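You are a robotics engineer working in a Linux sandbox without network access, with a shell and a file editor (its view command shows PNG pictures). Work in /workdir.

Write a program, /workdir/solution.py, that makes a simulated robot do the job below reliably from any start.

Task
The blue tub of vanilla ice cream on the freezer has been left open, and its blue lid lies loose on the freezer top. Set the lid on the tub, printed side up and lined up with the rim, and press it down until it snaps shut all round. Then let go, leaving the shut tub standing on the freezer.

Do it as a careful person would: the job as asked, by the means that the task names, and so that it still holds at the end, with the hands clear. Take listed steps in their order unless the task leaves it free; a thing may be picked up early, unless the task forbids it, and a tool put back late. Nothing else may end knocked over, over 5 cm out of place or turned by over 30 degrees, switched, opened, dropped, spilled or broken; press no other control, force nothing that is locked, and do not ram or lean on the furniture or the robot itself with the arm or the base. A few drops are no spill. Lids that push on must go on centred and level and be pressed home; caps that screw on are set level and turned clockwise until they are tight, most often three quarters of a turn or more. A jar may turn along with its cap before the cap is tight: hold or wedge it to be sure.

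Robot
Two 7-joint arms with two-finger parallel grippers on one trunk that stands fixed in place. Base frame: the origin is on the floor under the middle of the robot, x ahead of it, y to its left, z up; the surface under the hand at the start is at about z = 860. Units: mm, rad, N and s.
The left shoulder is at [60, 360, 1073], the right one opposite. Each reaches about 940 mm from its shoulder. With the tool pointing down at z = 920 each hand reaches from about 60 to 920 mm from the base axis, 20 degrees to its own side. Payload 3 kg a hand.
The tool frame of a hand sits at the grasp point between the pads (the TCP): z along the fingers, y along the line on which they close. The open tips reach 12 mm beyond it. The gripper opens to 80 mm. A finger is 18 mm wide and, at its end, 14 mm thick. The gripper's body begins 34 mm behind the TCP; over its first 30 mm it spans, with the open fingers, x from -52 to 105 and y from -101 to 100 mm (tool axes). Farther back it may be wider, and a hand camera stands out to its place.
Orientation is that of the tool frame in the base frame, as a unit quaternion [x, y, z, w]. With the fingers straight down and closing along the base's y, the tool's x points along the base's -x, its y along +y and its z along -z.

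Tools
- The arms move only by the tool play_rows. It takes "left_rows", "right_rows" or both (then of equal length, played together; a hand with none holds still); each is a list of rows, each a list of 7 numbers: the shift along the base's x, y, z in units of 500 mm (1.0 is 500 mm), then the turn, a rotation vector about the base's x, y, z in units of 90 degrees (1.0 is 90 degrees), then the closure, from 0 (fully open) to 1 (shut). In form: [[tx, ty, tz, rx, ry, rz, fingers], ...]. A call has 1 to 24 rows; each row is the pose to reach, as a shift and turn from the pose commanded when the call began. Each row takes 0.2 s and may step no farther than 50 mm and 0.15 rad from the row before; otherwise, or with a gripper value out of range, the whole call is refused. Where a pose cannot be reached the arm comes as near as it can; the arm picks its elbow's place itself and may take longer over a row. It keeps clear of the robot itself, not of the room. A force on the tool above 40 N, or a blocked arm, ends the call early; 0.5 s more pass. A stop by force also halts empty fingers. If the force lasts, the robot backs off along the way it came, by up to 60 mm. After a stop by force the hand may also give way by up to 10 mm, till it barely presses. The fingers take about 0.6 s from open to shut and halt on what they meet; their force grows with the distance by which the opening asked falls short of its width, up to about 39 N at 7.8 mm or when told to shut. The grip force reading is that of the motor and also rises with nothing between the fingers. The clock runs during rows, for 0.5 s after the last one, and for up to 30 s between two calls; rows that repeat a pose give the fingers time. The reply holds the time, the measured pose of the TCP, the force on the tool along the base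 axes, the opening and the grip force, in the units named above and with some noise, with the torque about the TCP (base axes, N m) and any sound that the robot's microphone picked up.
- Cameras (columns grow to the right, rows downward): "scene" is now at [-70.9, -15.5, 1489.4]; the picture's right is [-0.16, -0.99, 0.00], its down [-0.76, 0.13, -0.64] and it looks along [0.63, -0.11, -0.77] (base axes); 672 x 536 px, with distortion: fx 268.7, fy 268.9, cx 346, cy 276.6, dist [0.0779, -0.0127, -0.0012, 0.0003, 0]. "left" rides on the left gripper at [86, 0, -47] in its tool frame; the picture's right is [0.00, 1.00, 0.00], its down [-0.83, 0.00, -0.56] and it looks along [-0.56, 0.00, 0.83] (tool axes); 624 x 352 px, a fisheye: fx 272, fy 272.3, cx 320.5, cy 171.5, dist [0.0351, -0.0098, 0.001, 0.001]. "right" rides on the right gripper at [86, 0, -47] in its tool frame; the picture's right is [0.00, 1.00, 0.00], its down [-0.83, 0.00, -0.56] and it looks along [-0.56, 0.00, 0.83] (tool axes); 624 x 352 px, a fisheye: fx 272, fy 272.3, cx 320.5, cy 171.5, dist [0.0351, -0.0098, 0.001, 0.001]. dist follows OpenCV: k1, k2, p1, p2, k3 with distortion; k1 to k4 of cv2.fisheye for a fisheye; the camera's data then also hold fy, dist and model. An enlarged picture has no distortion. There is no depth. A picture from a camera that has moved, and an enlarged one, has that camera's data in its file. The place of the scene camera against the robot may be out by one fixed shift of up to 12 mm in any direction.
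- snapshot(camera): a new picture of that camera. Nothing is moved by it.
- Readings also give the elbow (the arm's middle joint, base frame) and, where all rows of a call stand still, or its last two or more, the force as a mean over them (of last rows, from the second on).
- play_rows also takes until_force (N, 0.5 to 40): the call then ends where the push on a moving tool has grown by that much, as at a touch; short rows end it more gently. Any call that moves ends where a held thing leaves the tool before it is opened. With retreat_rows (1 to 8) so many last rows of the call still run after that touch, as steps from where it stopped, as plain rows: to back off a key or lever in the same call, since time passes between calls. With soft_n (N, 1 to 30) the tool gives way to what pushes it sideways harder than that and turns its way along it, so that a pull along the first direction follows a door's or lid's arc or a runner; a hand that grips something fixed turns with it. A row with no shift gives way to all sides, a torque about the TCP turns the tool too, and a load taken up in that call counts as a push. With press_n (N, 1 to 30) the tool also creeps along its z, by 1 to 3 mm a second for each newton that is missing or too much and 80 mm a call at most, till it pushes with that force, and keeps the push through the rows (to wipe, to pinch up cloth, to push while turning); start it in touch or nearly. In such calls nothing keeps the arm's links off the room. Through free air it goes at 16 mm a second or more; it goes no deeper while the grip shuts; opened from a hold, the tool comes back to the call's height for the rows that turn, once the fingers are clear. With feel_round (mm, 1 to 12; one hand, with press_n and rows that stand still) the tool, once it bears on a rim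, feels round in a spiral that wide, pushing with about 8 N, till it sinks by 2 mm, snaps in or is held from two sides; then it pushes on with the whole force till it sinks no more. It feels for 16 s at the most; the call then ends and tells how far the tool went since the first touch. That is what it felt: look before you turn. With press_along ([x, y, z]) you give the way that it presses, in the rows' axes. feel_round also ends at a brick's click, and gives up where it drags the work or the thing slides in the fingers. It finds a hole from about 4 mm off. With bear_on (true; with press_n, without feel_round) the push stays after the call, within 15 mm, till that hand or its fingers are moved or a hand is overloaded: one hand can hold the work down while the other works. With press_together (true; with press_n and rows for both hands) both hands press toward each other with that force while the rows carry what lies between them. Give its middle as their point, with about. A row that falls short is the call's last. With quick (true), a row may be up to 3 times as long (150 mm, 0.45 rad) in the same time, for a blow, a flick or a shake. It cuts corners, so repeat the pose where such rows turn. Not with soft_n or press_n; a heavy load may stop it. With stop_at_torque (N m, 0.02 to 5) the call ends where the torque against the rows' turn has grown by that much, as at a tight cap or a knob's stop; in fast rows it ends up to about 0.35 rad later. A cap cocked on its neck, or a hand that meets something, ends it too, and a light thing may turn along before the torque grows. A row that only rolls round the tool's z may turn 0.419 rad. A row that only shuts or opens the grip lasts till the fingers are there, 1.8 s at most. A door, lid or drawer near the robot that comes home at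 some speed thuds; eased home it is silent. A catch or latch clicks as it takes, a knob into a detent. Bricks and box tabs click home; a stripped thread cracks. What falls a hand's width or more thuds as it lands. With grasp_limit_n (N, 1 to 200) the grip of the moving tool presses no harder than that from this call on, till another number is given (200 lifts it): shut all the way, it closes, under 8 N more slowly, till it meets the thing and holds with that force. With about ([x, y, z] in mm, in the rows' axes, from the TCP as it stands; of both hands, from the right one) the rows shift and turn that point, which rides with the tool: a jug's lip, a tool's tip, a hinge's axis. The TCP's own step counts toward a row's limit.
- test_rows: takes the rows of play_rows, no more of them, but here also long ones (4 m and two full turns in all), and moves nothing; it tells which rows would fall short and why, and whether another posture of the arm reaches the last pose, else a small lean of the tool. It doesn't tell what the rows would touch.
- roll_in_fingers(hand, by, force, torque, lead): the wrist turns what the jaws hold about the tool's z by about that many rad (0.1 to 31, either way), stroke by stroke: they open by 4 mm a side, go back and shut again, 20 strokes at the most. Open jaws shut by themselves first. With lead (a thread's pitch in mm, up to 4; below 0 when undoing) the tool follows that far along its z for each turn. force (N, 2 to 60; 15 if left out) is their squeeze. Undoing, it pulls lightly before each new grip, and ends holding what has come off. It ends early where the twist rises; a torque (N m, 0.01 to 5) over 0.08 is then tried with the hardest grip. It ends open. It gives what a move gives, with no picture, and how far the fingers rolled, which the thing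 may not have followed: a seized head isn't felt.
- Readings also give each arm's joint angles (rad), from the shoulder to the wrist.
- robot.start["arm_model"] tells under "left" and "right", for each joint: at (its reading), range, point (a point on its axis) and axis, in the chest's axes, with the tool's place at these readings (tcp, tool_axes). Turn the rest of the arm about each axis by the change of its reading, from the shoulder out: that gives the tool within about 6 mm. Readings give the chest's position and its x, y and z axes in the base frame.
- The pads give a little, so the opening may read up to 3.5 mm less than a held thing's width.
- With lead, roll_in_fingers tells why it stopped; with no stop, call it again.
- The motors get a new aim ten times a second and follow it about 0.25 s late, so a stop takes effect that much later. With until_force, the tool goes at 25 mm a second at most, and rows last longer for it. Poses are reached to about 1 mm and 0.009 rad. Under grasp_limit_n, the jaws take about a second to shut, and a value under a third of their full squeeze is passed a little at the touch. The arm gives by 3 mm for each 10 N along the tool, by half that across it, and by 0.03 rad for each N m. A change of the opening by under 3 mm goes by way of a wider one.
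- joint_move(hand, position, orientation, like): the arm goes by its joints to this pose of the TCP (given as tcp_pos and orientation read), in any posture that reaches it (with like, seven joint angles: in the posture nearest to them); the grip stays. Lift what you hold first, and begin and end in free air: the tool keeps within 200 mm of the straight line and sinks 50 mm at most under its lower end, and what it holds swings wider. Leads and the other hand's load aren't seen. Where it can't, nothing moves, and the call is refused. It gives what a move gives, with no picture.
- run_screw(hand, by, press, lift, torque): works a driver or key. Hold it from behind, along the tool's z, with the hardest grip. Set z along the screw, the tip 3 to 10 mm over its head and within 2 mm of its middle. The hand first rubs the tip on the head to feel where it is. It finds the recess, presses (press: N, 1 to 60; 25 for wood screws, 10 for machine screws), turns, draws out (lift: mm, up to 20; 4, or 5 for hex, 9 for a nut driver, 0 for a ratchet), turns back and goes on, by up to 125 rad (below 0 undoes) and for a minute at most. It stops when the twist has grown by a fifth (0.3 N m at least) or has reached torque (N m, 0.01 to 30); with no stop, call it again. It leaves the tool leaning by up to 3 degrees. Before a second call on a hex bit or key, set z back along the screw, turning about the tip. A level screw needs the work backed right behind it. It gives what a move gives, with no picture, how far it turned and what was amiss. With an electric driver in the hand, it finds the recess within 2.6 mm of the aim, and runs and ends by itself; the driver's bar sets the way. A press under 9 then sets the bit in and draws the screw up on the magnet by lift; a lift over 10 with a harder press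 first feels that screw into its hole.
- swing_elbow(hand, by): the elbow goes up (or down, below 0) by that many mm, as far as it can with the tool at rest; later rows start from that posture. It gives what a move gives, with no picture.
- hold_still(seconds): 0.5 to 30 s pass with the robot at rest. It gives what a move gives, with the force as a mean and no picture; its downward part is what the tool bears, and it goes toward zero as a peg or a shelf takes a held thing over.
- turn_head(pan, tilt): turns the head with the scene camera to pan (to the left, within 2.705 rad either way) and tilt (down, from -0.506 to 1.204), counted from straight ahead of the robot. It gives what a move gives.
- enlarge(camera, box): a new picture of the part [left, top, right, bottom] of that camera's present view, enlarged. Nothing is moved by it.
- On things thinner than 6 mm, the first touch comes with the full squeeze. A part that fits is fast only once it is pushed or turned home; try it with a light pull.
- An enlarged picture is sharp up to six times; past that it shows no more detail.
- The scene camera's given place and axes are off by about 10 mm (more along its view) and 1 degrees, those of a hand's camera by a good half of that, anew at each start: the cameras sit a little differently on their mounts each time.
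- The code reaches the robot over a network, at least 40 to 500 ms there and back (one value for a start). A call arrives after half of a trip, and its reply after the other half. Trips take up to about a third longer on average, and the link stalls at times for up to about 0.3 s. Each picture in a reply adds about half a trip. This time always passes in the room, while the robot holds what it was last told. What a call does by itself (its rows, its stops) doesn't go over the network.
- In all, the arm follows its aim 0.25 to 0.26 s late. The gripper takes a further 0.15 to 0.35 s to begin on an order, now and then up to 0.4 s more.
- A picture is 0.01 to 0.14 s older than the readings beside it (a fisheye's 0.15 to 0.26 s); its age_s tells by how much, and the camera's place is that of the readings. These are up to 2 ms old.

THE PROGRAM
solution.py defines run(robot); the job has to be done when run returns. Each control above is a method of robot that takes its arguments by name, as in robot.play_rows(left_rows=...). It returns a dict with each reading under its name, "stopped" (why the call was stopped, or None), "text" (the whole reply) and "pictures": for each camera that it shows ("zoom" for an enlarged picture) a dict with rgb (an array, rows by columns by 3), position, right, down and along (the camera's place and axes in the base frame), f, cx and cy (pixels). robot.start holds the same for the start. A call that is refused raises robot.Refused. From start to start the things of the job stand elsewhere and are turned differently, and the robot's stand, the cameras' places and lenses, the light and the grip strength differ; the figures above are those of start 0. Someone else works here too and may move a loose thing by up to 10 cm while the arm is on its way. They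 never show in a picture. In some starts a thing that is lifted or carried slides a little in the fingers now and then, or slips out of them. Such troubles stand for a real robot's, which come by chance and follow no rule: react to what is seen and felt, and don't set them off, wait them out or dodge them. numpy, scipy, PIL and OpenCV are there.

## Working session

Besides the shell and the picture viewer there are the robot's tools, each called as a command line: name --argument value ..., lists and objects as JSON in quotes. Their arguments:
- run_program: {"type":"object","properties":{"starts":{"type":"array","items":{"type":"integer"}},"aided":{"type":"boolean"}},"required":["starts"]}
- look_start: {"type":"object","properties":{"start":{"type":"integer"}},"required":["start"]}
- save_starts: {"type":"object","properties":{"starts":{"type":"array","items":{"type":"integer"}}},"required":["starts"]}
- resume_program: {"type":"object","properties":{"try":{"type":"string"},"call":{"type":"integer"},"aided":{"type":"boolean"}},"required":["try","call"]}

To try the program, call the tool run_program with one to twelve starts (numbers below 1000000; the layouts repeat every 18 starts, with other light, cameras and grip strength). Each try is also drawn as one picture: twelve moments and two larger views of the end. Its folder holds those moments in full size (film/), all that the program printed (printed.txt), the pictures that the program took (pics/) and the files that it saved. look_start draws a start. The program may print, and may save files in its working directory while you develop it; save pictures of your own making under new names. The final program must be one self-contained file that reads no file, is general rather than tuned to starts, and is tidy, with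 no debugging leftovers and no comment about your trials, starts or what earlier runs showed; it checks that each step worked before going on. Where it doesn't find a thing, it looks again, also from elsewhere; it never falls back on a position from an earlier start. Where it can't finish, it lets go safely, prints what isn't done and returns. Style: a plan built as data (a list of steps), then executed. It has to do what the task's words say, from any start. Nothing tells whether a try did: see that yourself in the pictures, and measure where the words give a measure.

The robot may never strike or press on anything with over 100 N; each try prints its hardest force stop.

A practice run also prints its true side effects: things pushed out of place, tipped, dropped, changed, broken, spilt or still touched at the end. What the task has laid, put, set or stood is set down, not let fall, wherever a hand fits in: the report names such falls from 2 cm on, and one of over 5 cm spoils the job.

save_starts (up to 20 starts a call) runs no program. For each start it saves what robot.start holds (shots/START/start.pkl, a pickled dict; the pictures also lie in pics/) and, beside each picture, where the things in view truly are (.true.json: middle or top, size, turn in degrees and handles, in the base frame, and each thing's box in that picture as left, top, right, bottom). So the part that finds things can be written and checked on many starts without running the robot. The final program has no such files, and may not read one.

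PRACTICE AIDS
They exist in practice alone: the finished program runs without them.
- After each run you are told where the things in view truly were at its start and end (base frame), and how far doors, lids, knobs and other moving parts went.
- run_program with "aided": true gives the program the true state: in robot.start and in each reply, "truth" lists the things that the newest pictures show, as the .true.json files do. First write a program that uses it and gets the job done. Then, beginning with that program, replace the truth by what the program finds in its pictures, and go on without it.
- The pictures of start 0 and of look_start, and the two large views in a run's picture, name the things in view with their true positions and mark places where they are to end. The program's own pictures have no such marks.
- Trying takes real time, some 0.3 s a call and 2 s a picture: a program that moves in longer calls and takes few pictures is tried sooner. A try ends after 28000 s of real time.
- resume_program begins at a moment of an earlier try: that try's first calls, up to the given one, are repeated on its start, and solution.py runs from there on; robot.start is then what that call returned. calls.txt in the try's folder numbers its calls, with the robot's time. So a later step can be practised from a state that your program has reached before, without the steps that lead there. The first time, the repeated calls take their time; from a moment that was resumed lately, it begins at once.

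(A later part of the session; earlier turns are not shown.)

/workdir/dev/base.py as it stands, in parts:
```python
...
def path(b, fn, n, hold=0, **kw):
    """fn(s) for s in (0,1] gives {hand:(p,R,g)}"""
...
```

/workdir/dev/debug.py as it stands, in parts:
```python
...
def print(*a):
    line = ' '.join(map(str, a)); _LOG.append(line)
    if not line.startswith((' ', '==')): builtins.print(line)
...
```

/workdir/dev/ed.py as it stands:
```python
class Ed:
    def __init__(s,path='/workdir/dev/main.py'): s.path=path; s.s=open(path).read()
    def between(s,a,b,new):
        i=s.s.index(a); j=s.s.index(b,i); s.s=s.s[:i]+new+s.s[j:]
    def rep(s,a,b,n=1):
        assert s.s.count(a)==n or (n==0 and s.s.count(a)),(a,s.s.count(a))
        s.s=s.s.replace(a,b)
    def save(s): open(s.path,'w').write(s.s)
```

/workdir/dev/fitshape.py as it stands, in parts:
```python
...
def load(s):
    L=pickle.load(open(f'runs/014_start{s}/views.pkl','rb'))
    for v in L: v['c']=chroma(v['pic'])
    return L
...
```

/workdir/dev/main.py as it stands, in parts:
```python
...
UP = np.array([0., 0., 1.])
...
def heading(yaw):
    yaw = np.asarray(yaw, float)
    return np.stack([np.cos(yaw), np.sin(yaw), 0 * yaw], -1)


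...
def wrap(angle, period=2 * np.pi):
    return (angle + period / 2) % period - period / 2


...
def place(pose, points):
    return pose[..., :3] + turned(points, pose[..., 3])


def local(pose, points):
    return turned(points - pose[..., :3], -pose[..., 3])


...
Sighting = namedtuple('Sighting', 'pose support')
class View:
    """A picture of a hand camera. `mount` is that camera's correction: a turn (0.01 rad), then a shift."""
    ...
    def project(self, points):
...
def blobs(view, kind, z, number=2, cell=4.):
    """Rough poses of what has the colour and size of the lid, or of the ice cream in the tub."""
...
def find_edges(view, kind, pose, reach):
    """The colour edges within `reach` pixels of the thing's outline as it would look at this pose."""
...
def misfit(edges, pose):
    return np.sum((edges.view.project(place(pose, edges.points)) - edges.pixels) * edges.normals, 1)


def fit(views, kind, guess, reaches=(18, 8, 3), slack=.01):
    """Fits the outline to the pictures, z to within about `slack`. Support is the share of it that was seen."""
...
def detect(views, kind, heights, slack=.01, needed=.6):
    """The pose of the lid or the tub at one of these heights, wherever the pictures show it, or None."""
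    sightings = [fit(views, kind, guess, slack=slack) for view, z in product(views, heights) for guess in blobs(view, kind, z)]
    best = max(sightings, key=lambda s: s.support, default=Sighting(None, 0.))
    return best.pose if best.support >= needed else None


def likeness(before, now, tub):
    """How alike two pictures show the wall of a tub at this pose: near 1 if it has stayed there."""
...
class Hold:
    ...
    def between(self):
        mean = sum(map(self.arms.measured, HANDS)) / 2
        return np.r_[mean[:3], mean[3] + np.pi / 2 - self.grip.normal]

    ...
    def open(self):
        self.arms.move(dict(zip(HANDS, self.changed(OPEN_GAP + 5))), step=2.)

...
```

View /workdir/runs/038_start11/film.png

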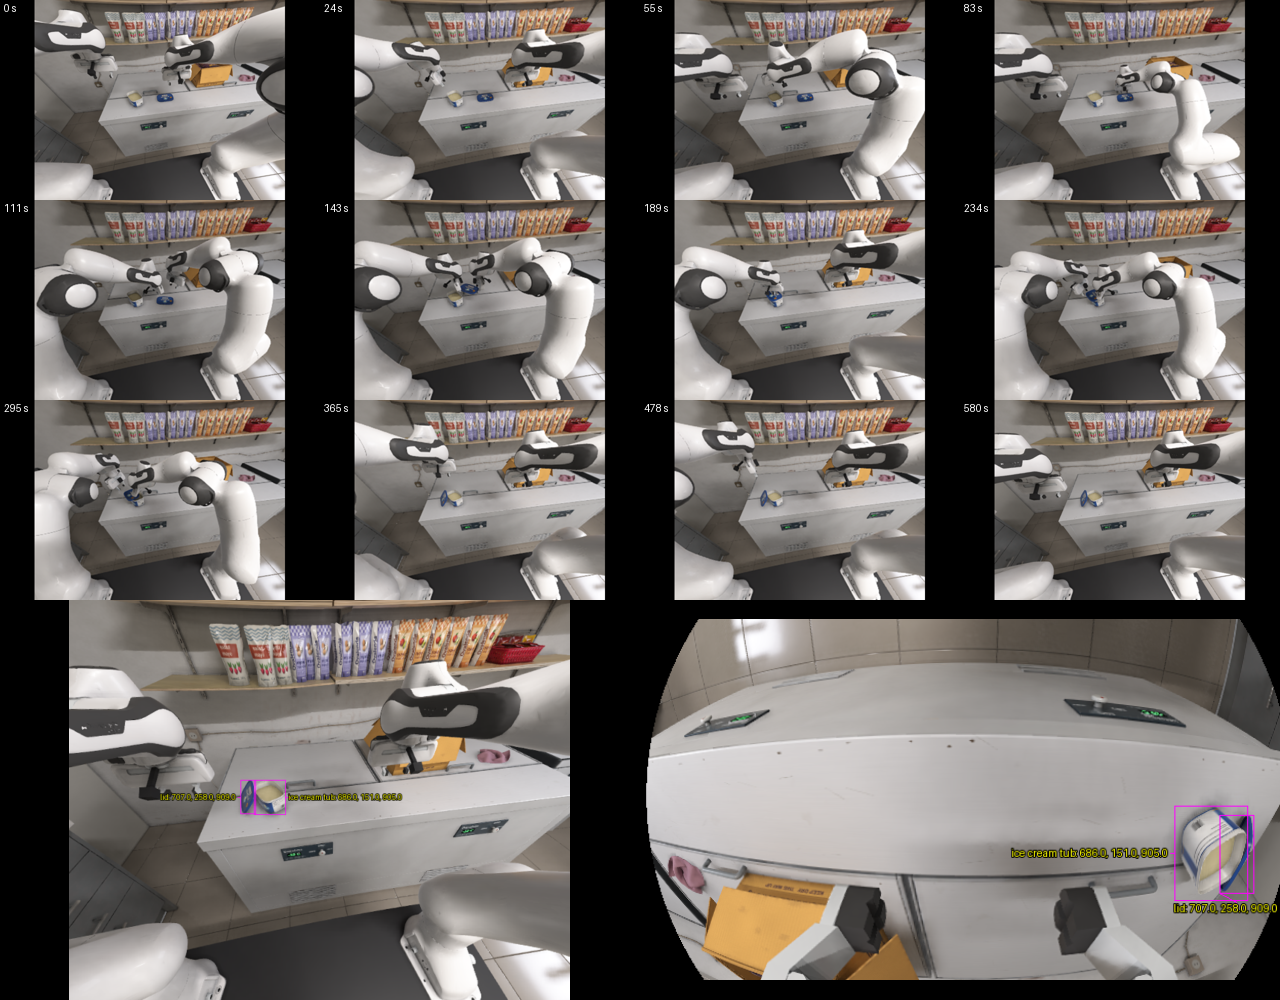

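```bash
cd /workdir && ls runs | tail -40 | tr '\n' ' '; cat > dev/t_held.py <<'E'
import sys,glob,pickle
sys.path.insert(0,'dev')
from main import *
np.set_printoptions(suppress=True,linewidth=200)
for run in sorted(sum((glob.glob(f'runs/{a}*') for a in sys.argv[1:]),[])):
    try: V=pickle.load(open(run+'/views.pkl','rb'))
    except Exception as e: continue
    H=[v for v in V if v['held'] is not None]
    for a,b in zip(H[::2],H[1::2]):
        views=[View(v['picture'],v['mount']) for v in (a,b)]
        held,true=b['held'],b['lid']
        s=fit(views,'lid',held,(18,8,3,3),1.)
        e=lambda p:np.r_[local(true,p[:3])[:2],p[2]-true[2],np.degrees(wrap(p[3]-true[3],np.pi))].round(1)
        print(run[5:],round(held[2]-860),'mech',e(held),'vis',e(s.pose),round(s.support,2))
E
python3 dev/t_held.py 031 037 038
```

```text
024_start23 024_start28 024_start29 024_start31 024_start33 024_start34 025_start23 026_start23 027_start22 027_start23 027_start30 027_start33 028_start23 029_start22 029_start23 029_start30 029_start33 030_start0 031_start19 031_start23 031_start26 031_start35 031_start41 031_start45 032_start38 032_start42 032_start49 032_start50 033_start50 034_start50 035_start50 036_start50 037_start42 037_start50 038_start1 038_start11 038_start17 038_start3 038_start5 038_start8 031_start19 162 mech [-0.4 -0.1 -0.3 -1.3] vis [-1.7 -2.   1.  -0.1] 0.67
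031_start19 92 mech [-0.2  0.4  0.2 -0.9] vis [-0.6 -2.8  0.4 -1.5] 0.42
031_start19 163 mech [ 0.4  0.5  0.5 -0.9] vis [-2.8 -2.6  1.9  0.4] 0.47
031_start19 163 mech [ 0.1  0.1 -0.5 -0.8] vis [-0.8 -2.4  0.9 -0.2] 0.62
031_start19 93 mech [ 0.2 -0.3 -0.4 -0.8] vis [-1.5 -2.4  0.5  0.6] 0.62
031_start19 85 mech [ 0.4  0.3  0.  -1.7] vis [-0.6 -2.7  1.4 -0.9] 0.4
031_start23 163 mech [0.3 0.4 0.1 0.3] vis [0.3 0.3 1.  0.9] 0.55
031_start23 93 mech [ 0.5 -0.1  0.8 -0.1] vis [-3.1 -7.4  2.1  0. ] 0.41
031_start23 162 mech [0.  0.1 1.1 0.4] vis [-2.2 -5.1  2.3  1.2] 0.41
031_start23 164 mech [ 0.7 -0.2 -0.3  0.1] vis [0.1 0.3 0.8 1.1] 0.53
031_start23 92 mech [ 0.5  0.2  1.1 -0.4] vis [-1.1 -3.3  1.9  0. ] 0.42
031_start23 85 mech [ 0.2  0.3 -0.1  0.1] vis [-0.6 -2.   1.1  0.3] 0.55
031_start26 164 mech [-1.9 -0.4 -0.3 -0. ] vis [-0.5 -1.2  0.8  0. ] 0.42
031_start26 92 mech [-1.7  0.2 -0.1 -0.3] vis [-0.9 -1.1  1.  -0.2] 0.59
031_start26 85 mech [-2.2 -0.1 -0.2 -0.2] vis [-1.4 -0.4  1.   0.1] 0.61
031_start35 162 mech [-0.  -0.1  0.5 -0.3] vis [ 1.1 -0.   1.6 -2. ] 0.55
031_start35 93 mech [ 0.3 -0.6  0.9  0.4] vis [ 0.5 -0.8  2.  -2. ] 0.56
031_start35 85 mech [ 0.1 -0.4  1.4  0.4] vis [ 0.9 -1.2  2.5 -1.7] 0.44
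031_start41 163 mech [-0.1  0.6  0.   0.1] vis [ 0.3 -1.5  1.2  0.9] 0.34
031_start41 92 mech [ 0.1 -0.2  0.2 -0.4] vis [ 0.6 -0.9  1.2  0.4] 0.49
031_start41 85 mech [-0.3  0.3 -0.8 -0.5] vis [0.4 1.  0.5 0.3] 0.57
031_start45 163 mech [-0.2  0.4  0.4  0.7] vis [-1.5  2.3  1.   1.3] 0.46
031_start45 93 mech [0.2 0.2 0.7 0.3] vis [-0.2  1.7  1.7 -0.9] 0.47
031_start45 86 mech [-0.   0.6  0.2  0.4] vis [-0.5  2.2  1.1 -0.6] 0.42
037_start42 163 mech [ 0.  -0.7  2.1 -0.9] vis [-7.7 -1.   4.2  3.5] 0.48
037_start42 163 mech [-0.4 -0.1  2.  -0.5] vis [-1.   3.3  2.7 -1.2] 0.37
037_start42 93 mech [ 0.1 -0.5  1.7 -0.5] vis [-0.6  2.9  2.2 -1.5] 0.36
037_start42 86 mech [-0.1 -0.   1.9 -0.5] vis [-0.8  1.7  2.8 -1.3] 0.37
037_start50 165 mech [-0.2 -1.3  0.2 -1. ] vis [-0.7  5.5  1.1 -1. ] 0.46
037_start50 164 mech [-0.5 -0.7  2.1 -0.5] vis [-2.2 -1.   3.4 -0.7] 0.34
037_start50 92 mech [ 0.1 -0.4  2.3 -0.6] vis [ 0.5 -2.2  3.8 -1.4] 0.39
037_start50 86 mech [-0.2 -0.1  1.6  0.1] vis [-0.3 -1.2  3.2 -0.5] 0.38
038_start1 163 mech [-0.4  0.4  1.1  0.3] vis [1.3 0.9 1.5 0.8] 0.44
038_start1 92 mech [-2.8 -2.5  0.2  3.3] vis [-0.1 -0.3  0.1  1.1] 0.41
038_start1 87 mech [-2.7 -2.6  0.9  3.2] vis [1.9 1.9 1.9 0.8] 0.53
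038_start11 164 mech [ 0.2 -0.6 -0.1 -0.4] vis [-0.6 -1.7  0.1 -1.5] 0.51
038_start11 92 mech [ 5.5  4.9 -0.8  0. ] vis [ 1.6  0.4 -0.5 -0.3] 0.48
038_start11 87 mech [5.1 5.3 0.3 0. ] vis [-1.4 -2.1  0.3 -1.2] 0.53
038_start17 164 mech [-0.8 -0.5  0.   0. ] vis [-0.9  0.6  1.7 -1.2] 0.57
038_start17 163 mech [-0.  -0.6  1.1  0.1] vis [-1.8 -0.3  3.1 -2.5] 0.36
038_start17 93 mech [-1.1 -6.6 -0.3 -0.2] vis [-1.9 -0.1  1.3 -1.4] 0.41
038_start17 86 mech [-0.2 -6.9  3.6 -0.3] vis [-1.2  5.4  6.6  3.6] 0.21
038_start17 163 mech [ 0.1 -0.7  4.1  1.7] vis [-0.3  7.3  5.7  1. ] 0.32
038_start17 163 mech [ 0.2 -0.7  4.3  2.2] vis [-2.  10.4  6.5  2.4] 0.34
038_start17 93 mech [ 0.6 -1.   4.8  1.5] vis [-1.   8.7  6.6  2.1] 0.31
038_start17 87 mech [ 0.3 -0.3  3.3  1.2] vis [-0.1  4.9  4.3  0.3] 0.36
038_start3 163 mech [-0.3 -1.6 -1.3 -0.3] vis [ 0.3 -1.4 -0.5 -0.5] 0.65
038_start3 92 mech [ 0.  -7.8 -0.8  0.2] vis [ 0.6 -1.4  0.   0.3] 0.68
038_start3 87 mech [-0.4 -7.5 -1.1 -0.3] vis [ 0.3 -1.8  0.   0.4] 0.73
038_start5 163 mech [-0.5  0.2  0.2 -0.1] vis [-1.2 -1.2  0.5 -0.1] 0.45
038_start5 92 mech [-0.8  5.9  0.2 -0.3] vis [-1.4 -3.2  0.4 -0.1] 0.45
038_start5 87 mech [ 0.   6.1  1.1 -0.2] vis [ 3.9 -8.2  1.3 -0.4] 0.39
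038_start8 163 mech [-0.1  0.2  1.7 -0.5] vis [ 4.  -5.6  2.8 -0.9] 0.15
038_start8 92 mech [-14.3  -0.1  -0.3  -0. ] vis [-4.4 -0.4  0.7  0.5] 0.42
038_start8 85 mech [-14.2  -0.    0.3   0. ] vis [ 0.1 -1.3  2.2  7. ] 0.34
```

```bash
cd /workdir && grep -l 'left the' runs/*/log.txt runs/*/printed.txt runs/*/calls.txt 2>/dev/null; cat > dev/t_held6.py <<'E'
import sys,glob,pickle
sys.path.insert(0,'dev')
import main
from main import *
np.set_printoptions(suppress=True,linewidth=200)
p0,l0=main.place,main.local
def place6(pose,pts):
    if len(pose)==6: pts=pts+(pts[...,:2]@pose[4:])[...,None]*UP
    return p0(pose,pts)
main.place=place6
def fit6(views,guess,reaches=(18,8,3,3),slack=1.,ts=.1):
    guess=np.r_[guess,0,0]; pose=guess
    for reach in reaches:
        edges=[find_edges(v,'lid',pose,reach) for v in views]
        pose=least_squares(lambda p:np.concatenate([misfit(e,p) for e in edges]+[(p[2:3]-guess[2])/slack,p[4:]/ts]),pose,loss='soft_l1',f_scale=reach/6,x_scale=[1,1,1,.01,.01,.01]).x
    seen=np.concatenate([e.index[np.abs(misfit(e,pose))<1.2] for e in edges])
    return pose,len(set(seen))/120,edges
if __name__=='__main__':
  E=[]
  for run in sorted(sum((glob.glob(f'runs/{a}*') for a in sys.argv[1:]),[])):
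    try: V=pickle.load(open(run+'/views.pkl','rb'))
    except Exception as e: continue
    H=[v for v in V if v['held'] is not None]
    for a,b in zip(H[::2],H[1::2]):
        views=[View(v['picture'],v['mount']) for v in (a,b)]
        held,true=b['held'],b['lid']
        p,s,_=fit6(views,held)
        e=lambda p:np.r_[l0(true,p[:3])[:2],p[2]-true[2],np.degrees(wrap(p[3]-true[3],np.pi))].round(1)
        print(run[5:],round(held[2]-860),'mech',e(held),'vis',e(p),np.degrees(p[4:]).round(1),round(s,2)); E.append(e(p))
  print(np.std(E,0),np.abs(E).max(0))
E
python3 dev/t_held6.py 031 037 038
```

```text
runs/032_start50/log.txt
runs/032_start50/printed.txt
031_start19 162 mech [-0.4 -0.1 -0.3 -1.3] vis [-1.  -1.4  1.  -0.1] [-0.3 -0.3] 0.66
031_start19 92 mech [-0.2  0.4  0.2 -0.9] vis [-0.4 -1.   1.2 -0.2] [-0.7 -0.7] 0.59
031_start19 163 mech [ 0.4  0.5  0.5 -0.9] vis [-0.5 -0.9  1.8  0.5] [-0.9 -0.7] 0.68
031_start19 163 mech [ 0.1  0.1 -0.5 -0.8] vis [-0.2 -1.7  0.9 -0.1] [-0.1 -0.6] 0.63
031_start19 93 mech [ 0.2 -0.3 -0.4 -0.8] vis [-0.3 -1.4  0.6  0.8] [-0.4 -0.5] 0.65
031_start19 85 mech [ 0.4  0.3  0.  -1.7] vis [-0.5 -0.7  1.3 -0.9] [ 0.4 -1.9] 0.66
031_start23 163 mech [0.3 0.4 0.1 0.3] vis [ 0.4 -0.3  1.   0.9] [ 0.1 -0.2] 0.57
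031_start23 93 mech [ 0.5 -0.1  0.8 -0.1] vis [ 0.5 -1.8  1.8 -0.1] [0.2 1.4] 0.57
031_start23 162 mech [0.  0.1 1.1 0.4] vis [ 0.1 -1.   2.2  1. ] [0.2 1.2] 0.57
031_start23 164 mech [ 0.7 -0.2 -0.3  0.1] vis [ 0.6 -1.   0.9  0.5] [ 0.3 -0.5] 0.62
031_start23 92 mech [ 0.5  0.2  1.1 -0.4] vis [ 0.5 -1.   1.9  0.3] [0.4 0.8] 0.59
031_start23 85 mech [ 0.2  0.3 -0.1  0.1] vis [ 0.4 -1.   1.   0.5] [0.4 0.3] 0.58
031_start26 164 mech [-1.9 -0.4 -0.3 -0. ] vis [-0.6  0.8  1.1  0.6] [-0.3  1. ] 0.62
031_start26 92 mech [-1.7  0.2 -0.1 -0.3] vis [-0.7  1.   1.  -0.1] [-0.3  0.7] 0.69
031_start26 85 mech [-2.2 -0.1 -0.2 -0.2] vis [-0.9  1.   1.  -0.4] [-0.4  0.4] 0.69
031_start35 162 mech [-0.  -0.1  0.5 -0.3] vis [ 0.2  0.6  1.4 -1.4] [ 0.3 -0.4] 0.59
031_start35 93 mech [ 0.3 -0.6  0.9  0.4] vis [ 0.3 -0.6  1.7 -1.6] [-0.3 -0.5] 0.54
031_start35 85 mech [ 0.1 -0.4  1.4  0.4] vis [-0.7  0.2  2.1 -0.8] [ 0.7 -0.5] 0.6
031_start41 163 mech [-0.1  0.6  0.   0.1] vis [0.9 1.7 1.4 1.3] [0.  1.2] 0.52
031_start41 92 mech [ 0.1 -0.2  0.2 -0.4] vis [0.8 1.1 1.2 0.4] [0.  0.7] 0.55
031_start41 85 mech [-0.3  0.3 -0.8 -0.5] vis [0.2 1.3 0.5 0.3] [-0.1  0.1] 0.56
031_start45 163 mech [-0.2  0.4  0.4  0.7] vis [-0.3  0.   1.5 -0.2] [-0.1  1.3] 0.58
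031_start45 93 mech [0.2 0.2 0.7 0.3] vis [-0.3  0.6  1.8 -1.1] [0.2 0.9] 0.58
031_start45 86 mech [-0.   0.6  0.2  0.4] vis [-0.4  0.8  1.1 -0.7] [0.2 0.9] 0.57
037_start42 163 mech [ 0.  -0.7  2.1 -0.9] vis [ 0.4 -0.3  4.3  1.3] [-2.4 -0.2] 0.62
037_start42 163 mech [-0.4 -0.1  2.  -0.5] vis [-0.5 -0.1  2.8 -1.9] [0. 2.] 0.58
037_start42 93 mech [ 0.1 -0.5  1.7 -0.5] vis [-0.2  0.2  2.3 -1.9] [0.1 1.9] 0.6
037_start42 86 mech [-0.1 -0.   1.9 -0.5] vis [-0.6  0.   2.9 -1.6] [0.1 1.3] 0.59
037_start50 165 mech [-0.2 -1.3  0.2 -1. ] vis [-0.   5.8  1.  -1.6] [-0.1  0.3] 0.43
037_start50 164 mech [-0.5 -0.7  2.1 -0.5] vis [-1.8  0.4  3.   0.4] [-1.1 -1.9] 0.57
037_start50 92 mech [ 0.1 -0.4  2.3 -0.6] vis [ 0.7  0.2  3.6 -1.1] [-0.7 -2.1] 0.53
037_start50 86 mech [-0.2 -0.1  1.6  0.1] vis [ 0.1  0.9  3.1 -0.2] [-0.7 -1.9] 0.53
038_start1 163 mech [-0.4  0.4  1.1  0.3] vis [-0.1  0.5  1.4  0.5] [ 1.  -0.7] 0.59
038_start1 92 mech [-2.8 -2.5  0.2  3.3] vis [0.3 0.7 0.2 0.9] [ 0.1 -1.1] 0.65
038_start1 87 mech [-2.7 -2.6  0.9  3.2] vis [0.6 0.5 1.5 0.3] [0.6 0.7] 0.59
038_start11 164 mech [ 0.2 -0.6 -0.1 -0.4] vis [ 0.8 -0.4  0.4 -1. ] [-0.5 -0.5] 0.55
038_start11 92 mech [ 5.5  4.9 -0.8  0. ] vis [-5.4 -6.3 -0.9 -0.6] [3.4 1.2] 0.26
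038_start11 87 mech [5.1 5.3 0.3 0. ] vis [-6.2 -4.9 -0.3 -2.9] [1.8 0.5] 0.28
038_start17 164 mech [-0.8 -0.5  0.   0. ] vis [-0.7 -0.1  1.7 -1.3] [-0.   0.4] 0.57
038_start17 163 mech [-0.  -0.6  1.1  0.1] vis [-0.2  0.7  2.9 -1.4] [-0.8 -1.1] 0.47
038_start17 93 mech [-1.1 -6.6 -0.3 -0.2] vis [ 0.  -0.9  0.9 -0.7] [-0.8 -0.3] 0.43
038_start17 86 mech [-0.2 -6.9  3.6 -0.3] vis [ 1.3 -2.1  4.9 -1.9] [-0.6  4. ] 0.3
038_start17 163 mech [ 0.1 -0.7  4.1  1.7] vis [-1.2  0.1  5.4 -1.6] [0.9 3.8] 0.38
038_start17 163 mech [ 0.2 -0.7  4.3  2.2] vis [-0.9  1.7  5.9 -0.6] [0.  3.7] 0.38
038_start17 93 mech [ 0.6 -1.   4.8  1.5] vis [-0.3  1.3  6.  -0.1] [0.3 3.5] 0.35
038_start17 87 mech [ 0.3 -0.3  3.3  1.2] vis [0.6 1.2 3.8 0. ] [0.2 2.1] 0.38
038_start3 163 mech [-0.3 -1.6 -1.3 -0.3] vis [ 0.2 -1.4 -0.6 -0.5] [ 0. -0.] 0.65
038_start3 92 mech [ 0.  -7.8 -0.8  0.2] vis [ 0.5 -1.6  0.   0.5] [ 0.  -0.2] 0.68
038_start3 87 mech [-0.4 -7.5 -1.1 -0.3] vis [-0.  -0.9 -0.  -0.1] [0.1 0.7] 0.72
038_start5 163 mech [-0.5  0.2  0.2 -0.1] vis [-1.   0.3  0.6  0.1] [0.  0.5] 0.53
038_start5 92 mech [-0.8  5.9  0.2 -0.3] vis [-1.8 -0.7  0.6 -0.2] [-0.1  1. ] 0.53
038_start5 87 mech [ 0.   6.1  1.1 -0.2] vis [-2.7 -2.6  1.8 -0.8] [-0.3  1.5] 0.44
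038_start8 163 mech [-0.1  0.2  1.7 -0.5] vis [0.1 1.1 2.5 0.5] [0.3 2.2] 0.64
038_start8 92 mech [-14.3  -0.1  -0.3  -0. ] vis [-1.7 -3.6  0.6 -0. ] [ 0.3 -0.8] 0.55
038_start8 85 mech [-14.2  -0.    0.3   0. ] vis [-1.3 -1.7  2.4  0.1] [-2.  -0.3] 0.57
[1.29429007 1.71982701 1.4959162  0.91601003] [6.2 6.3 6.  2.9]
```

```bash
cd /workdir && cat > dev/t_rim6.py <<'E'
import sys,glob,pickle
sys.path.insert(0,'dev')
from t_held6 import *
E=[]
for run in sorted(sum((glob.glob(f'runs/{a}*') for a in sys.argv[1:]),[])):
    try: V=pickle.load(open(run+'/views.pkl','rb'))
    except Exception as e: continue
    for v in V:
        if v['held'] is None and v['lid'] is not None and v['lid'][2]>920:
            view=View(v['picture'],v['mount']); true=v['lid']
            g=detect([view],'lid',[v['surface']+87])
            if g is None: print(run,'none',true[2]);continue
            p,s,_=fit6([view],g,(8,3,3),5.)
            e=lambda p:np.r_[l0(true,p[:3])[:2],p[2]-860,np.degrees(wrap(p[3]-true[3],np.pi))].round(1)
            print(run[5:],v['call'],'true foot',true[2]-860,'flat',e(g),'six',e(p),np.degrees(p[4:]).round(1),round(s,2))
E
python3 dev/t_rim6.py 031 037 038
```

```text
031_start19 158 true foot 85.0 flat [ 0.6 -1.2 86.  -0.4] six [-0.2 -0.8 83.4 -0.4] [-0.5 -0.1] 0.99
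031_start19 186 true foot 85.0 flat [ 0.5 -0.7 86.  -0.2] six [-0.4 -0.4 83.1 -0.2] [-0.5 -0.3] 0.99
031_start23 129 true foot 85.0 flat [-0.5 -0.7 86.5 -0.5] six [ 0.5 -0.7 83.3 -0.3] [-0.5 -0.5] 0.99
031_start23 157 true foot 85.0 flat [-0.2 -0.5 86.5 -0.8] six [ 1.  -0.5 83.3 -0.5] [-0.5 -0.3] 1.0
031_start26 128 true foot 85.0 flat [-1.3 -0.4 86.3 -0.8] six [-0.  -0.1 83.4 -0.8] [0.2 0.8] 0.98
031_start26 156 true foot 85.0 flat [-0.6  0.6 86.3 -0.9] six [ 0.7  1.  83.2 -1. ] [0.2 0.7] 0.97
031_start35 100 true foot 85.0 flat [-1.2 -0.8 86.7  0.4] six [-0.5  0.3 83.5  0.2] [0.4 0.7] 0.94
runs/031_start35 none 945.0
runs/031_start35 none 945.0
031_start35 135 true foot 85.0 flat [-0.6 -0.8 86.7  1. ] six [ 0.1  0.2 83.9  0.9] [0.6 0.7] 0.93
031_start41 106 true foot 85.0 flat [ 0.3  0.1 86.5 -0.1] six [ 1.2  0.  83.6  0. ] [-0.4 -0.5] 0.99
031_start41 134 true foot 85.0 flat [-0.  -0.1 86.5 -0.3] six [ 0.9 -0.2 83.6 -0.1] [-0.5 -0.5] 0.99
031_start45 124 true foot 85.0 flat [-0.7 -0.8 86.7 -0. ] six [ 0.2  0.  84.7  0.2] [0.5 0.1] 0.89
031_start45 152 true foot 85.0 flat [-0.3 -0.6 86.7 -0.1] six [ 0.7  0.2 84.8  0.2] [0.6 0.2] 0.9
037_start42 126 true foot 85.0 flat [-1.1 -0.8 87.  -0. ] six [-0.7  0.2 84.9  0.1] [0.1 0.2] 0.94
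037_start42 154 true foot 85.0 flat [-0.4 -0.7 87.   0.1] six [ 0.   0.4 84.8  0.1] [0.1 0.3] 0.93
037_start50 125 true foot 83.0 flat [ 0.3  0.2 86.6  0.3] six [-0.2  0.3 86.2 -0.5] [-1.2 -0.9] 0.94
037_start50 156 true foot 85.0 flat [ 0.7 -0.5 86.6 -0.6] six [ 1.   0.5 84.5 -0.6] [0.2 0.3] 0.94
038_start1 132 true foot 81.0 flat [-0.2 -0.2 85.9 -0.2] six [-0.2  0.3 85.9 -0.3] [1.9 2.3] 0.99
038_start1 163 true foot 85.0 flat [ 1.1  0.1 85.9 -0.4] six [ 0.1  0.4 82.8 -0.3] [-0.3  0.2] 1.0
038_start11 93 true foot 81.0 flat [-0.1 -0.5 85.9  0.2] six [-0.6 -0.9 84.7  0.2] [-1.8 -3.5] 0.99
runs/038_start11 none 940.0
runs/038_start11 none 940.0
038_start11 130 true foot 77.0 flat [ 1.1  0.  85.9 -0. ] six [ 0.4 -0.3 83.3  0.2] [-2.3 -4.6] 0.96
038_start11 133 true foot 77.0 flat [ 1.9  0.1 85.9  0.3] six [ 1.3 -0.3 84.4  0.2] [-2.2 -4.3] 0.97
runs/038_start11 none 937.0
runs/038_start11 none 937.0
038_start11 150 true foot 77.0 flat [ 2.   0.3 85.9  0.2] six [ 1.1 -0.1 84.2  0.2] [-2.2 -4.3] 0.96
038_start11 153 true foot 77.0 flat [ 1.9  0.3 85.9  0.2] six [ 1.1 -0.1 84.1  0.3] [-2.1 -4.4] 0.97
runs/038_start11 none 937.0
runs/038_start11 none 937.0
038_start17 112 true foot 82.0 flat [-0.6 -3.1 86.5  0.1] six [-1.3 -3.7 89.4  0.9] [2.  3.7] 0.94
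038_start17 127 true foot 82.0 flat [-0.1 -2.4 86.5  1.5] six [ 0.3 -2.8 85.4  0.6] [0.7 2.1] 0.85
runs/038_start17 none 942.0
038_start17 165 true foot 85.0 flat [-0.6 -1.3 86.5  0. ] six [ 0.  -0.6 84.   0.1] [0.7 0.7] 0.97
038_start17 193 true foot 85.0 flat [-0.4 -1.5 86.5  0.5] six [ 0.2 -0.8 84.2  0.5] [0.7 0.8] 0.97
038_start3 82 true foot 82.0 flat [ 0.2 -2.5 86.   0.2] six [ 0.1 -2.2 85.1  0.3] [-0.3  2.7] 0.96
038_start3 116 true foot 85.0 flat [ 0.8 -1.7 86.  -0.3] six [ 0.3 -0.7 83.5 -0.4] [-0.6  0.7] 0.97
038_start5 109 true foot 82.0 flat [-0.3  0.9 86.5 -0.3] six [-0.1  0.1 85.6 -0.7] [0.1 3.2] 1.0
038_start5 143 true foot 85.0 flat [-1.5  0.  86.5 -0.5] six [-0.4 -0.1 83.5 -0.4] [-0.4 -0.4] 0.99
038_start8 119 true foot 82.0 flat [-1.   0.9 85.9 -0.2] six [-0.6  0.8 84.7 -0.3] [-2.3  0.6] 0.93
038_start8 153 true foot 85.0 flat [ 0.1  0.7 85.9 -0.5] six [ 1.   0.9 83.6 -0.4] [-0.3 -0.6] 1.0
```

```bash
cd /workdir && cat > dev/t_x.py <<'E'
import sys,pickle
sys.path.insert(0,'dev')
from main import *
V=pickle.load(open('runs/031_start35/views.pkl','rb'))
ims=[]
for v in V[-4:]:
    view=View(v['picture'],v['mount'])
    print(v['call'],v['hand'],v['lid'],v['things']['lid'].round(1),[(b.round(1),round(fit([view],'lid',b).support,2)) for b in blobs(view,'lid',v['surface']+87)])
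    ims.append(v['picture']['rgb'])
cv2.imwrite('dev/x.png',np.vstack([np.hstack(ims[:2]),np.hstack(ims[2:])])[...,::-1])
E
python3 dev/t_x.py; tail -12 runs/031_start35/log.txt
```

```text
100 left [ 6.94000000e+02  1.02000000e+02  9.45000000e+02 -6.98131701e-01] [693.9 101.6 945.4   2.5] [(array([694. , 100. , 946.7,   2.4]), 0.6)]
128 left [ 6.94000000e+02  1.01000000e+02  9.45000000e+02 -6.98131701e-01] [692.6 102.1 946.7   2.4] [(array([694. , 100. , 946.7,   2.4]), 0.56)]
131 left [ 6.94000000e+02  1.01000000e+02  9.45000000e+02 -6.98131701e-01] [692.6 102.1 946.7   2.4] [(array([694. , 104. , 946.7,   2.4]), 0.47)]
135 right [ 6.94000000e+02  1.01000000e+02  9.45000000e+02 -6.98131701e-01] [692.6 102.1 946.7   2.4] [(array([694. , 100. , 946.7,   2.4]), 0.62)]
      ! 104 190.6 ['heard: snap']
      on lid 94.0 13N 
      on lid 93.8 15N 
      on lid 93.9 12N 
      on lid 94.0 11N 
      on lid 93.9 10N 
      on lid 93.9 13N 
      on lid 93.8 13N 
== see that the tub stands shut t=232.4 call=124 cpu=8 lid-tub [0. 0.] yaw -2 z [945.0, 954.0] tilt 0 tub [694.0, 101.0] 142.0
   note lid [693.0, 100.8, 86.7, 141.0]  err [-1.0, -0.2, 1.7, 1.0]
== take the hands away t=251.7 call=135 cpu=9 lid-tub [0. 0.] yaw -2 z [945.0, 954.0] tilt 0 tub [694.0, 101.0] 142.0
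The tub is shut.
```

View /workdir/dev/x.png

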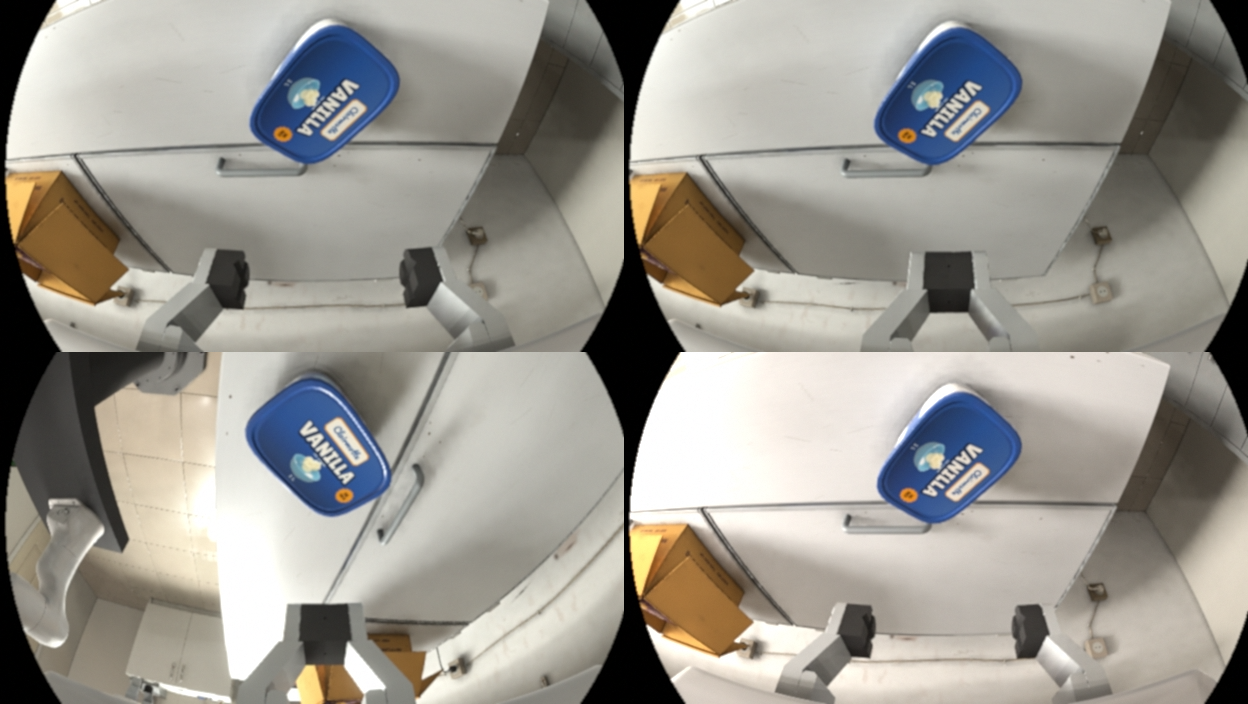

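```bash
cd /workdir && cp dev/main.py dev/main_v2.py && cat > dev/e1.py <<'E'
import sys; sys.path.insert(0,'dev')
from ed import Ed
e=Ed()
e.rep("""Sighting = namedtuple('Sighting', 'pose support')
""","""Sighting = namedtuple('Sighting', 'pose slope support')
# About how far a fit may stray from the given height, and from lying level (as a slope).
Slack = namedtuple('Slack', 'height slope')
RIGID, ANY_HEIGHT, TILTING = Slack(.01, 1e-4), Slack(20., 1e-4), Slack(4., .1)
LEVEL = np.zeros(2)
""")
e.rep("""def find_edges(view, kind, pose, reach):""","""def tilted(points, slope):
    return points + (points[..., :2] @ slope)[..., None] * UP


def find_edges(view, kind, pose, reach, slope=LEVEL):""")
e.rep("""        pixels = view.project(place(pose, points))
        normals = (np.roll(pixels, -1, 0) - np.roll(pixels, 1, 0))[:, ::-1] * [1, -1]
        normals *= np.sum(normals * (view.project(place(pose, points * [1.01, 1.01, 1])) - pixels), 1)[:, None]
""","""        pixels, outer = (view.project(place(pose, tilted(points * [size, size, 1], slope))) for size in (1, 1.01))
        normals = (np.roll(pixels, -1, 0) - np.roll(pixels, 1, 0))[:, ::-1] * [1, -1]
        normals *= np.sum(normals * (outer - pixels), 1)[:, None]
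""")
e.between("def misfit(","def likeness(",'''def misfit(edges, pose, slope=LEVEL):
    pixels = edges.view.project(place(pose, tilted(edges.points, slope)))
    return np.sum((pixels - edges.pixels) * edges.normals, 1)


def fit(views, kind, guess, reaches=(18, 8, 3), slack=RIGID):
    """Fits the thing's outline to the pictures. Support is the share of the outline that was seen."""
    def residuals(x):
        strays = np.r_[(x[2] - guess[2]) / slack.height, x[4:] / slack.slope]
        return np.concatenate([misfit(e, x[:4], x[4:]) for e in edges] + [strays])

    x, scales = np.r_[guess, LEVEL], [1, 1, min(slack.height, 1), .01, slack.slope / 10, slack.slope / 10]
    for reach in reaches:
        edges = [find_edges(view, kind, x[:4], reach, x[4:]) for view in views]
        if sum(len(e.index) for e in edges) < 15:
            return Sighting(guess, LEVEL, 0.)
        x = least_squares(residuals, x, loss='soft_l1', f_scale=reach / 6, x_scale=scales).x
    seen = np.concatenate([e.index[np.abs(misfit(e, x[:4], x[4:])) < 1.2] for e in edges])
    return Sighting(x[:4], x[4:], len(set(seen)) / 120)


def detect(views, kind, z, slack=RIGID, needed=.6):
    """The lid or the tub at about this height, wherever the pictures show it, or None."""
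    sightings = [fit(views, kind, guess, slack=slack) for view in views for guess in blobs(view, kind, z)]
    sightings = [s for s in sightings if s.support >= needed and abs(s.pose[2] - z) < 3 * slack.height + 2]
    return max(sightings, key=lambda s: s.support, default=None)


''')
e.save()
E
python3 dev/e1.py; cat > dev/t_held6.py <<'E'
import sys,glob,pickle,time
sys.path.insert(0,'dev')
from main import *
np.set_printoptions(suppress=True,linewidth=200)
rng=np.random.default_rng(0)
for run in sorted(sum((glob.glob(f'runs/{a}*') for a in sys.argv[1:]),[])):
    try: V=pickle.load(open(run+'/views.pkl','rb'))
    except Exception as e: continue
    H=[v for v in V if v['held'] is not None]
    for a,b in zip(H[::2],H[1::2]):
        held,true=b['held'],b['lid']
        if held[2]<1000: continue
        views=[View(v['picture'],v['mount']) for v in (a,b)]
        e=lambda s:s and (np.r_[local(true,s.pose[:3])[:2],np.degrees(wrap(s.pose[3]-true[3],np.pi))].round(1).tolist(),round(s.support,2))
        sl=Slack(1.,.1)
        s=fit(views,'lid',held,(8,3,3),sl)
        t=time.time()
        d=detect(views,'lid',held[2],sl,.1)
        g=held+np.r_[rng.uniform(4,14)*heading(rng.uniform(0,7)),rng.normal()*.04]
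        m=max((fit(views,'lid',g+[x,y,0,0],(8,3,3),sl) for x in (-9,0,9) for y in (-9,0,9)),key=lambda s:s.support)
        print(run[5:],'near',e(s),'detect',e(d),'off',e(fit(views,'lid',g,(8,3,3),sl)),'multi',e(m),round(time.time()-t,1))
E
python3 dev/t_held6.py 024 031 032 037 038 2>&1 | grep -v Warn
```

```text
024_start21 near ([1.7, -1.1, 0.1], 0.48) detect None off ([1.5, -2.0, -0.7], 0.45) multi ([1.8, -1.3, -0.0], 0.49) 0.8
024_start22 near ([-0.5, 0.1, 0.7], 0.88) detect ([-253.0, -493.9, 26.2], 0.2) off ([-0.5, 0.1, 0.3], 0.88) multi ([-1.7, 0.1, 0.4], 0.9) 1.2
024_start28 near ([1.4, -1.0, -0.4], 0.62) detect ([1.3, -1.0, -0.3], 0.59) off ([1.6, -0.6, -0.0], 0.55) multi ([1.3, -1.1, -0.3], 0.63) 1.0
024_start29 near ([-0.6, 0.4, -0.8], 0.57) detect None off ([-0.8, 0.2, -1.2], 0.49) multi ([-0.7, 0.4, -0.8], 0.58) 0.8
024_start31 near ([0.3, 0.5, -1.6], 0.69) detect ([0.2, 0.5, -1.6], 0.68) off ([0.3, 0.6, -1.5], 0.68) multi ([0.6, 1.8, -3.2], 0.71) 0.9
024_start31 near ([1.2, 0.6, -1.6], 0.68) detect ([0.4, 0.4, -1.1], 0.68) off ([1.2, 0.6, -1.6], 0.68) multi ([1.2, 0.6, -1.6], 0.71) 0.8
024_start31 near ([0.8, 0.4, -0.9], 0.58) detect ([-387.7, 318.5, -39.6], 0.48) off ([-0.2, -0.0, 0.3], 0.58) multi ([0.8, 0.5, -0.9], 0.6) 0.8
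024_start33 near ([1.0, -0.7, -1.4], 0.54) detect ([4.9, 15.2, -22.1], 0.27) off ([0.9, -0.7, -1.4], 0.54) multi ([0.7, -0.3, -1.3], 0.55) 0.8
024_start34 near ([-1.3, 0.2, 0.5], 0.56) detect None off ([-1.2, 0.1, 0.5], 0.57) multi ([-1.2, 0.1, 0.5], 0.57) 0.9
024_start34 near ([-1.8, 0.0, 0.2], 0.57) detect ([-474.9, -22.3, -22.7], 0.36) off ([-1.7, 0.0, 0.2], 0.56) multi ([-1.7, 0.0, 0.2], 0.58) 0.9
024_start34 near ([-0.9, -0.7, -0.1], 0.64) detect ([-329.9, 29.5, -11.3], 0.26) off ([-0.9, -0.7, -0.1], 0.64) multi ([-0.9, -0.8, -0.1], 0.65) 0.8
031_start19 near ([-1.0, -1.4, -0.1], 0.66) detect ([58.6, -623.0, -88.4], 0.63) off ([-1.0, -1.4, -0.1], 0.66) multi ([-0.9, -1.4, -0.1], 0.68) 0.8
031_start19 near ([-0.5, -0.9, 0.4], 0.68) detect ([42.7, -727.9, -88.3], 0.57) off ([-0.5, -0.9, 0.4], 0.67) multi ([-0.5, -0.9, 0.5], 0.68) 0.9
031_start19 near ([-0.2, -1.7, -0.1], 0.62) detect ([95.5, -454.2, 81.6], 0.39) off ([-0.2, -1.7, -0.1], 0.63) multi ([-0.2, -1.7, -0.1], 0.65) 0.8
031_start23 near ([0.4, -0.2, 0.9], 0.57) detect ([-9.0, 310.1, -70.2], 0.42) off ([0.3, -0.2, 1.0], 0.58) multi ([0.5, -0.2, 0.8], 0.6) 0.8
031_start23 near ([0.1, -1.0, 1.0], 0.57) detect ([-23.5, 424.4, -73.8], 0.7) off ([0.2, -0.9, 1.0], 0.57) multi ([0.0, -1.0, 1.1], 0.57) 0.7
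031_start23 near ([0.7, -1.1, 0.5], 0.61) detect ([1.5, 454.2, 83.0], 0.53) off ([0.6, -1.1, 0.5], 0.62) multi ([0.6, -1.1, 0.5], 0.62) 0.6
031_start26 near ([-0.6, 0.9, 0.5], 0.62) detect None off ([-0.6, 0.8, 0.6], 0.63) multi ([-0.5, 0.7, 0.8], 0.65) 0.7
031_start35 near ([0.2, 0.6, -1.4], 0.59) detect ([0.2, 0.6, -1.4], 0.6) off ([0.2, 0.6, -1.5], 0.59) multi ([0.2, 0.6, -1.5], 0.6) 0.8
031_start41 near ([0.9, 1.7, 1.3], 0.52) detect ([-23.1, 663.8, 1.5], 0.81) off ([1.2, 1.9, 1.2], 0.53) multi ([0.6, 1.8, 1.5], 0.54) 0.8
031_start45 near ([-0.3, -0.0, -0.3], 0.57) detect ([-0.5, 0.5, 0.3], 0.57) off ([-2.2, 1.2, 2.0], 0.55) multi ([-0.3, -0.1, -0.2], 0.57) 0.6
032_start38 near ([0.3, -0.1, 1.9], 0.74) detect None off ([0.3, -0.4, 2.7], 0.73) multi ([0.2, -0.2, 1.8], 0.75) 0.6
032_start38 near ([-0.0, 0.1, 0.3], 0.78) detect ([-440.6, -377.8, 38.2], 0.23) off ([0.0, 0.2, 0.4], 0.78) multi ([0.0, 0.2, 0.4], 0.78) 0.7
032_start38 near ([-0.6, 1.1, 0.3], 0.65) detect ([-0.7, 1.1, 0.3], 0.66) off ([-0.6, 1.1, 0.3], 0.65) multi ([-0.6, 1.0, 0.3], 0.68) 0.8
032_start42 near ([-0.8, -1.0, 1.2], 0.69) detect ([-0.6, -1.0, 1.4], 0.71) off ([-0.6, -1.0, 1.2], 0.71) multi ([-0.9, -1.0, 1.4], 0.72) 0.7
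032_start42 near ([-0.0, -0.3, -1.0], 0.58) detect ([0.3, 8.4, -7.6], 0.41) off ([-0.1, -0.2, -1.0], 0.6) multi ([-0.1, -0.2, -1.0], 0.6) 0.7
032_start42 near ([-1.2, 0.7, -1.3], 0.6) detect ([-1.2, 0.7, -1.3], 0.6) off ([-1.2, 0.1, -1.9], 0.57) multi ([-1.2, 0.7, -1.3], 0.61) 0.7
032_start42 near ([-0.9, 0.0, -1.1], 0.57) detect None off ([-0.9, 0.1, -1.1], 0.57) multi ([-0.9, 0.1, -1.1], 0.57) 0.6
032_start49 near ([0.3, 0.7, -0.9], 0.62) detect ([-16.4, 4.1, 15.8], 0.32) off ([0.3, 0.7, -0.9], 0.62) multi ([0.5, 0.7, -1.2], 0.62) 0.7
032_start49 near ([-0.0, 0.4, 0.9], 0.56) detect ([-360.4, 284.0, -42.8], 0.69) off ([0.6, 1.0, 0.6], 0.49) multi ([-0.1, 0.4, 0.9], 0.57) 0.8
032_start50 near ([1.3, -2.2, 0.5], 0.42) detect ([-160.3, -4.3, -77.8], 0.48) off ([0.9, 5.1, -1.1], 0.47) multi ([6.1, -2.4, 19.2], 0.53) 0.8
037_start42 near ([0.5, 0.8, 0.8], 0.49) detect ([-201.6, 66.1, 63.1], 0.26) off ([0.4, -0.3, 1.6], 0.63) multi ([-3.1, 0.5, 1.3], 0.68) 0.8
037_start42 near ([-0.6, -0.0, -1.7], 0.57) detect ([-0.7, 0.3, -1.3], 0.6) off ([0.1, 1.4, 0.1], 0.49) multi ([-0.6, -0.0, -1.7], 0.58) 0.7
037_start50 near ([-0.4, -2.0, -0.3], 0.42) detect ([-93.0, -35.3, 2.2], 0.41) off ([0.2, 5.7, -1.5], 0.44) multi ([0.2, 5.7, -1.6], 0.45) 0.9
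037_start50 near ([-0.5, -0.4, -0.3], 0.53) detect ([-453.9, -30.2, -0.1], 0.61) off ([0.0, 0.6, 0.7], 0.47) multi ([-1.7, 0.4, 0.4], 0.57) 0.7
038_start1 near ([-0.1, 0.5, 0.5], 0.59) detect ([111.6, -432.4, 84.8], 0.6) off ([-6.5, 1.8, 0.4], 0.6) multi ([-0.2, 0.6, 0.4], 0.6) 0.7
038_start11 near ([0.8, -0.4, -1.0], 0.56) detect ([-3.8, -107.0, 71.4], 0.19) off ([-10.0, -3.5, -11.5], 0.48) multi ([0.8, -0.4, -1.0], 0.56) 0.7
038_start17 near ([-0.7, -0.1, -1.3], 0.57) detect ([-69.5, 24.2, -50.6], 0.18) off ([-0.7, -0.1, -1.3], 0.57) multi ([-0.7, -0.1, -1.3], 0.58) 0.8
038_start17 near ([-0.1, 0.8, -1.3], 0.47) detect ([-467.1, 408.7, -62.1], 0.58) off ([-0.1, 0.8, -1.3], 0.49) multi ([-0.1, 0.8, -1.3], 0.49) 0.8
038_start17 near ([-1.4, 0.9, -1.7], 0.39) detect ([-466.7, 382.9, -59.3], 0.47) off ([-1.4, 0.9, -1.7], 0.39) multi ([-1.4, 1.2, -1.6], 0.39) 0.8
038_start17 near ([-0.6, 1.5, -0.6], 0.36) detect ([-489.6, 384.8, -31.3], 0.79) off ([-0.9, 2.0, -0.6], 0.34) multi ([-0.9, 1.6, -0.5], 0.38) 1.2
038_start3 near ([0.2, -1.3, -0.4], 0.65) detect None off ([0.2, -1.3, -0.4], 0.65) multi ([0.2, -1.4, -0.5], 0.66) 0.9
038_start5 near ([-0.5, 0.5, -0.1], 0.52) detect ([-18.6, 415.3, 82.5], 0.62) off ([-1.0, 0.2, 0.1], 0.51) multi ([-1.3, -0.0, 0.0], 0.53) 1.1
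038_start8 near ([0.1, 1.1, 0.4], 0.62) detect ([-37.5, 86.8, 63.5], 0.21) off ([1.0, 0.2, 0.8], 0.56) multi ([0.1, 1.0, 0.5], 0.64) 1.1
```

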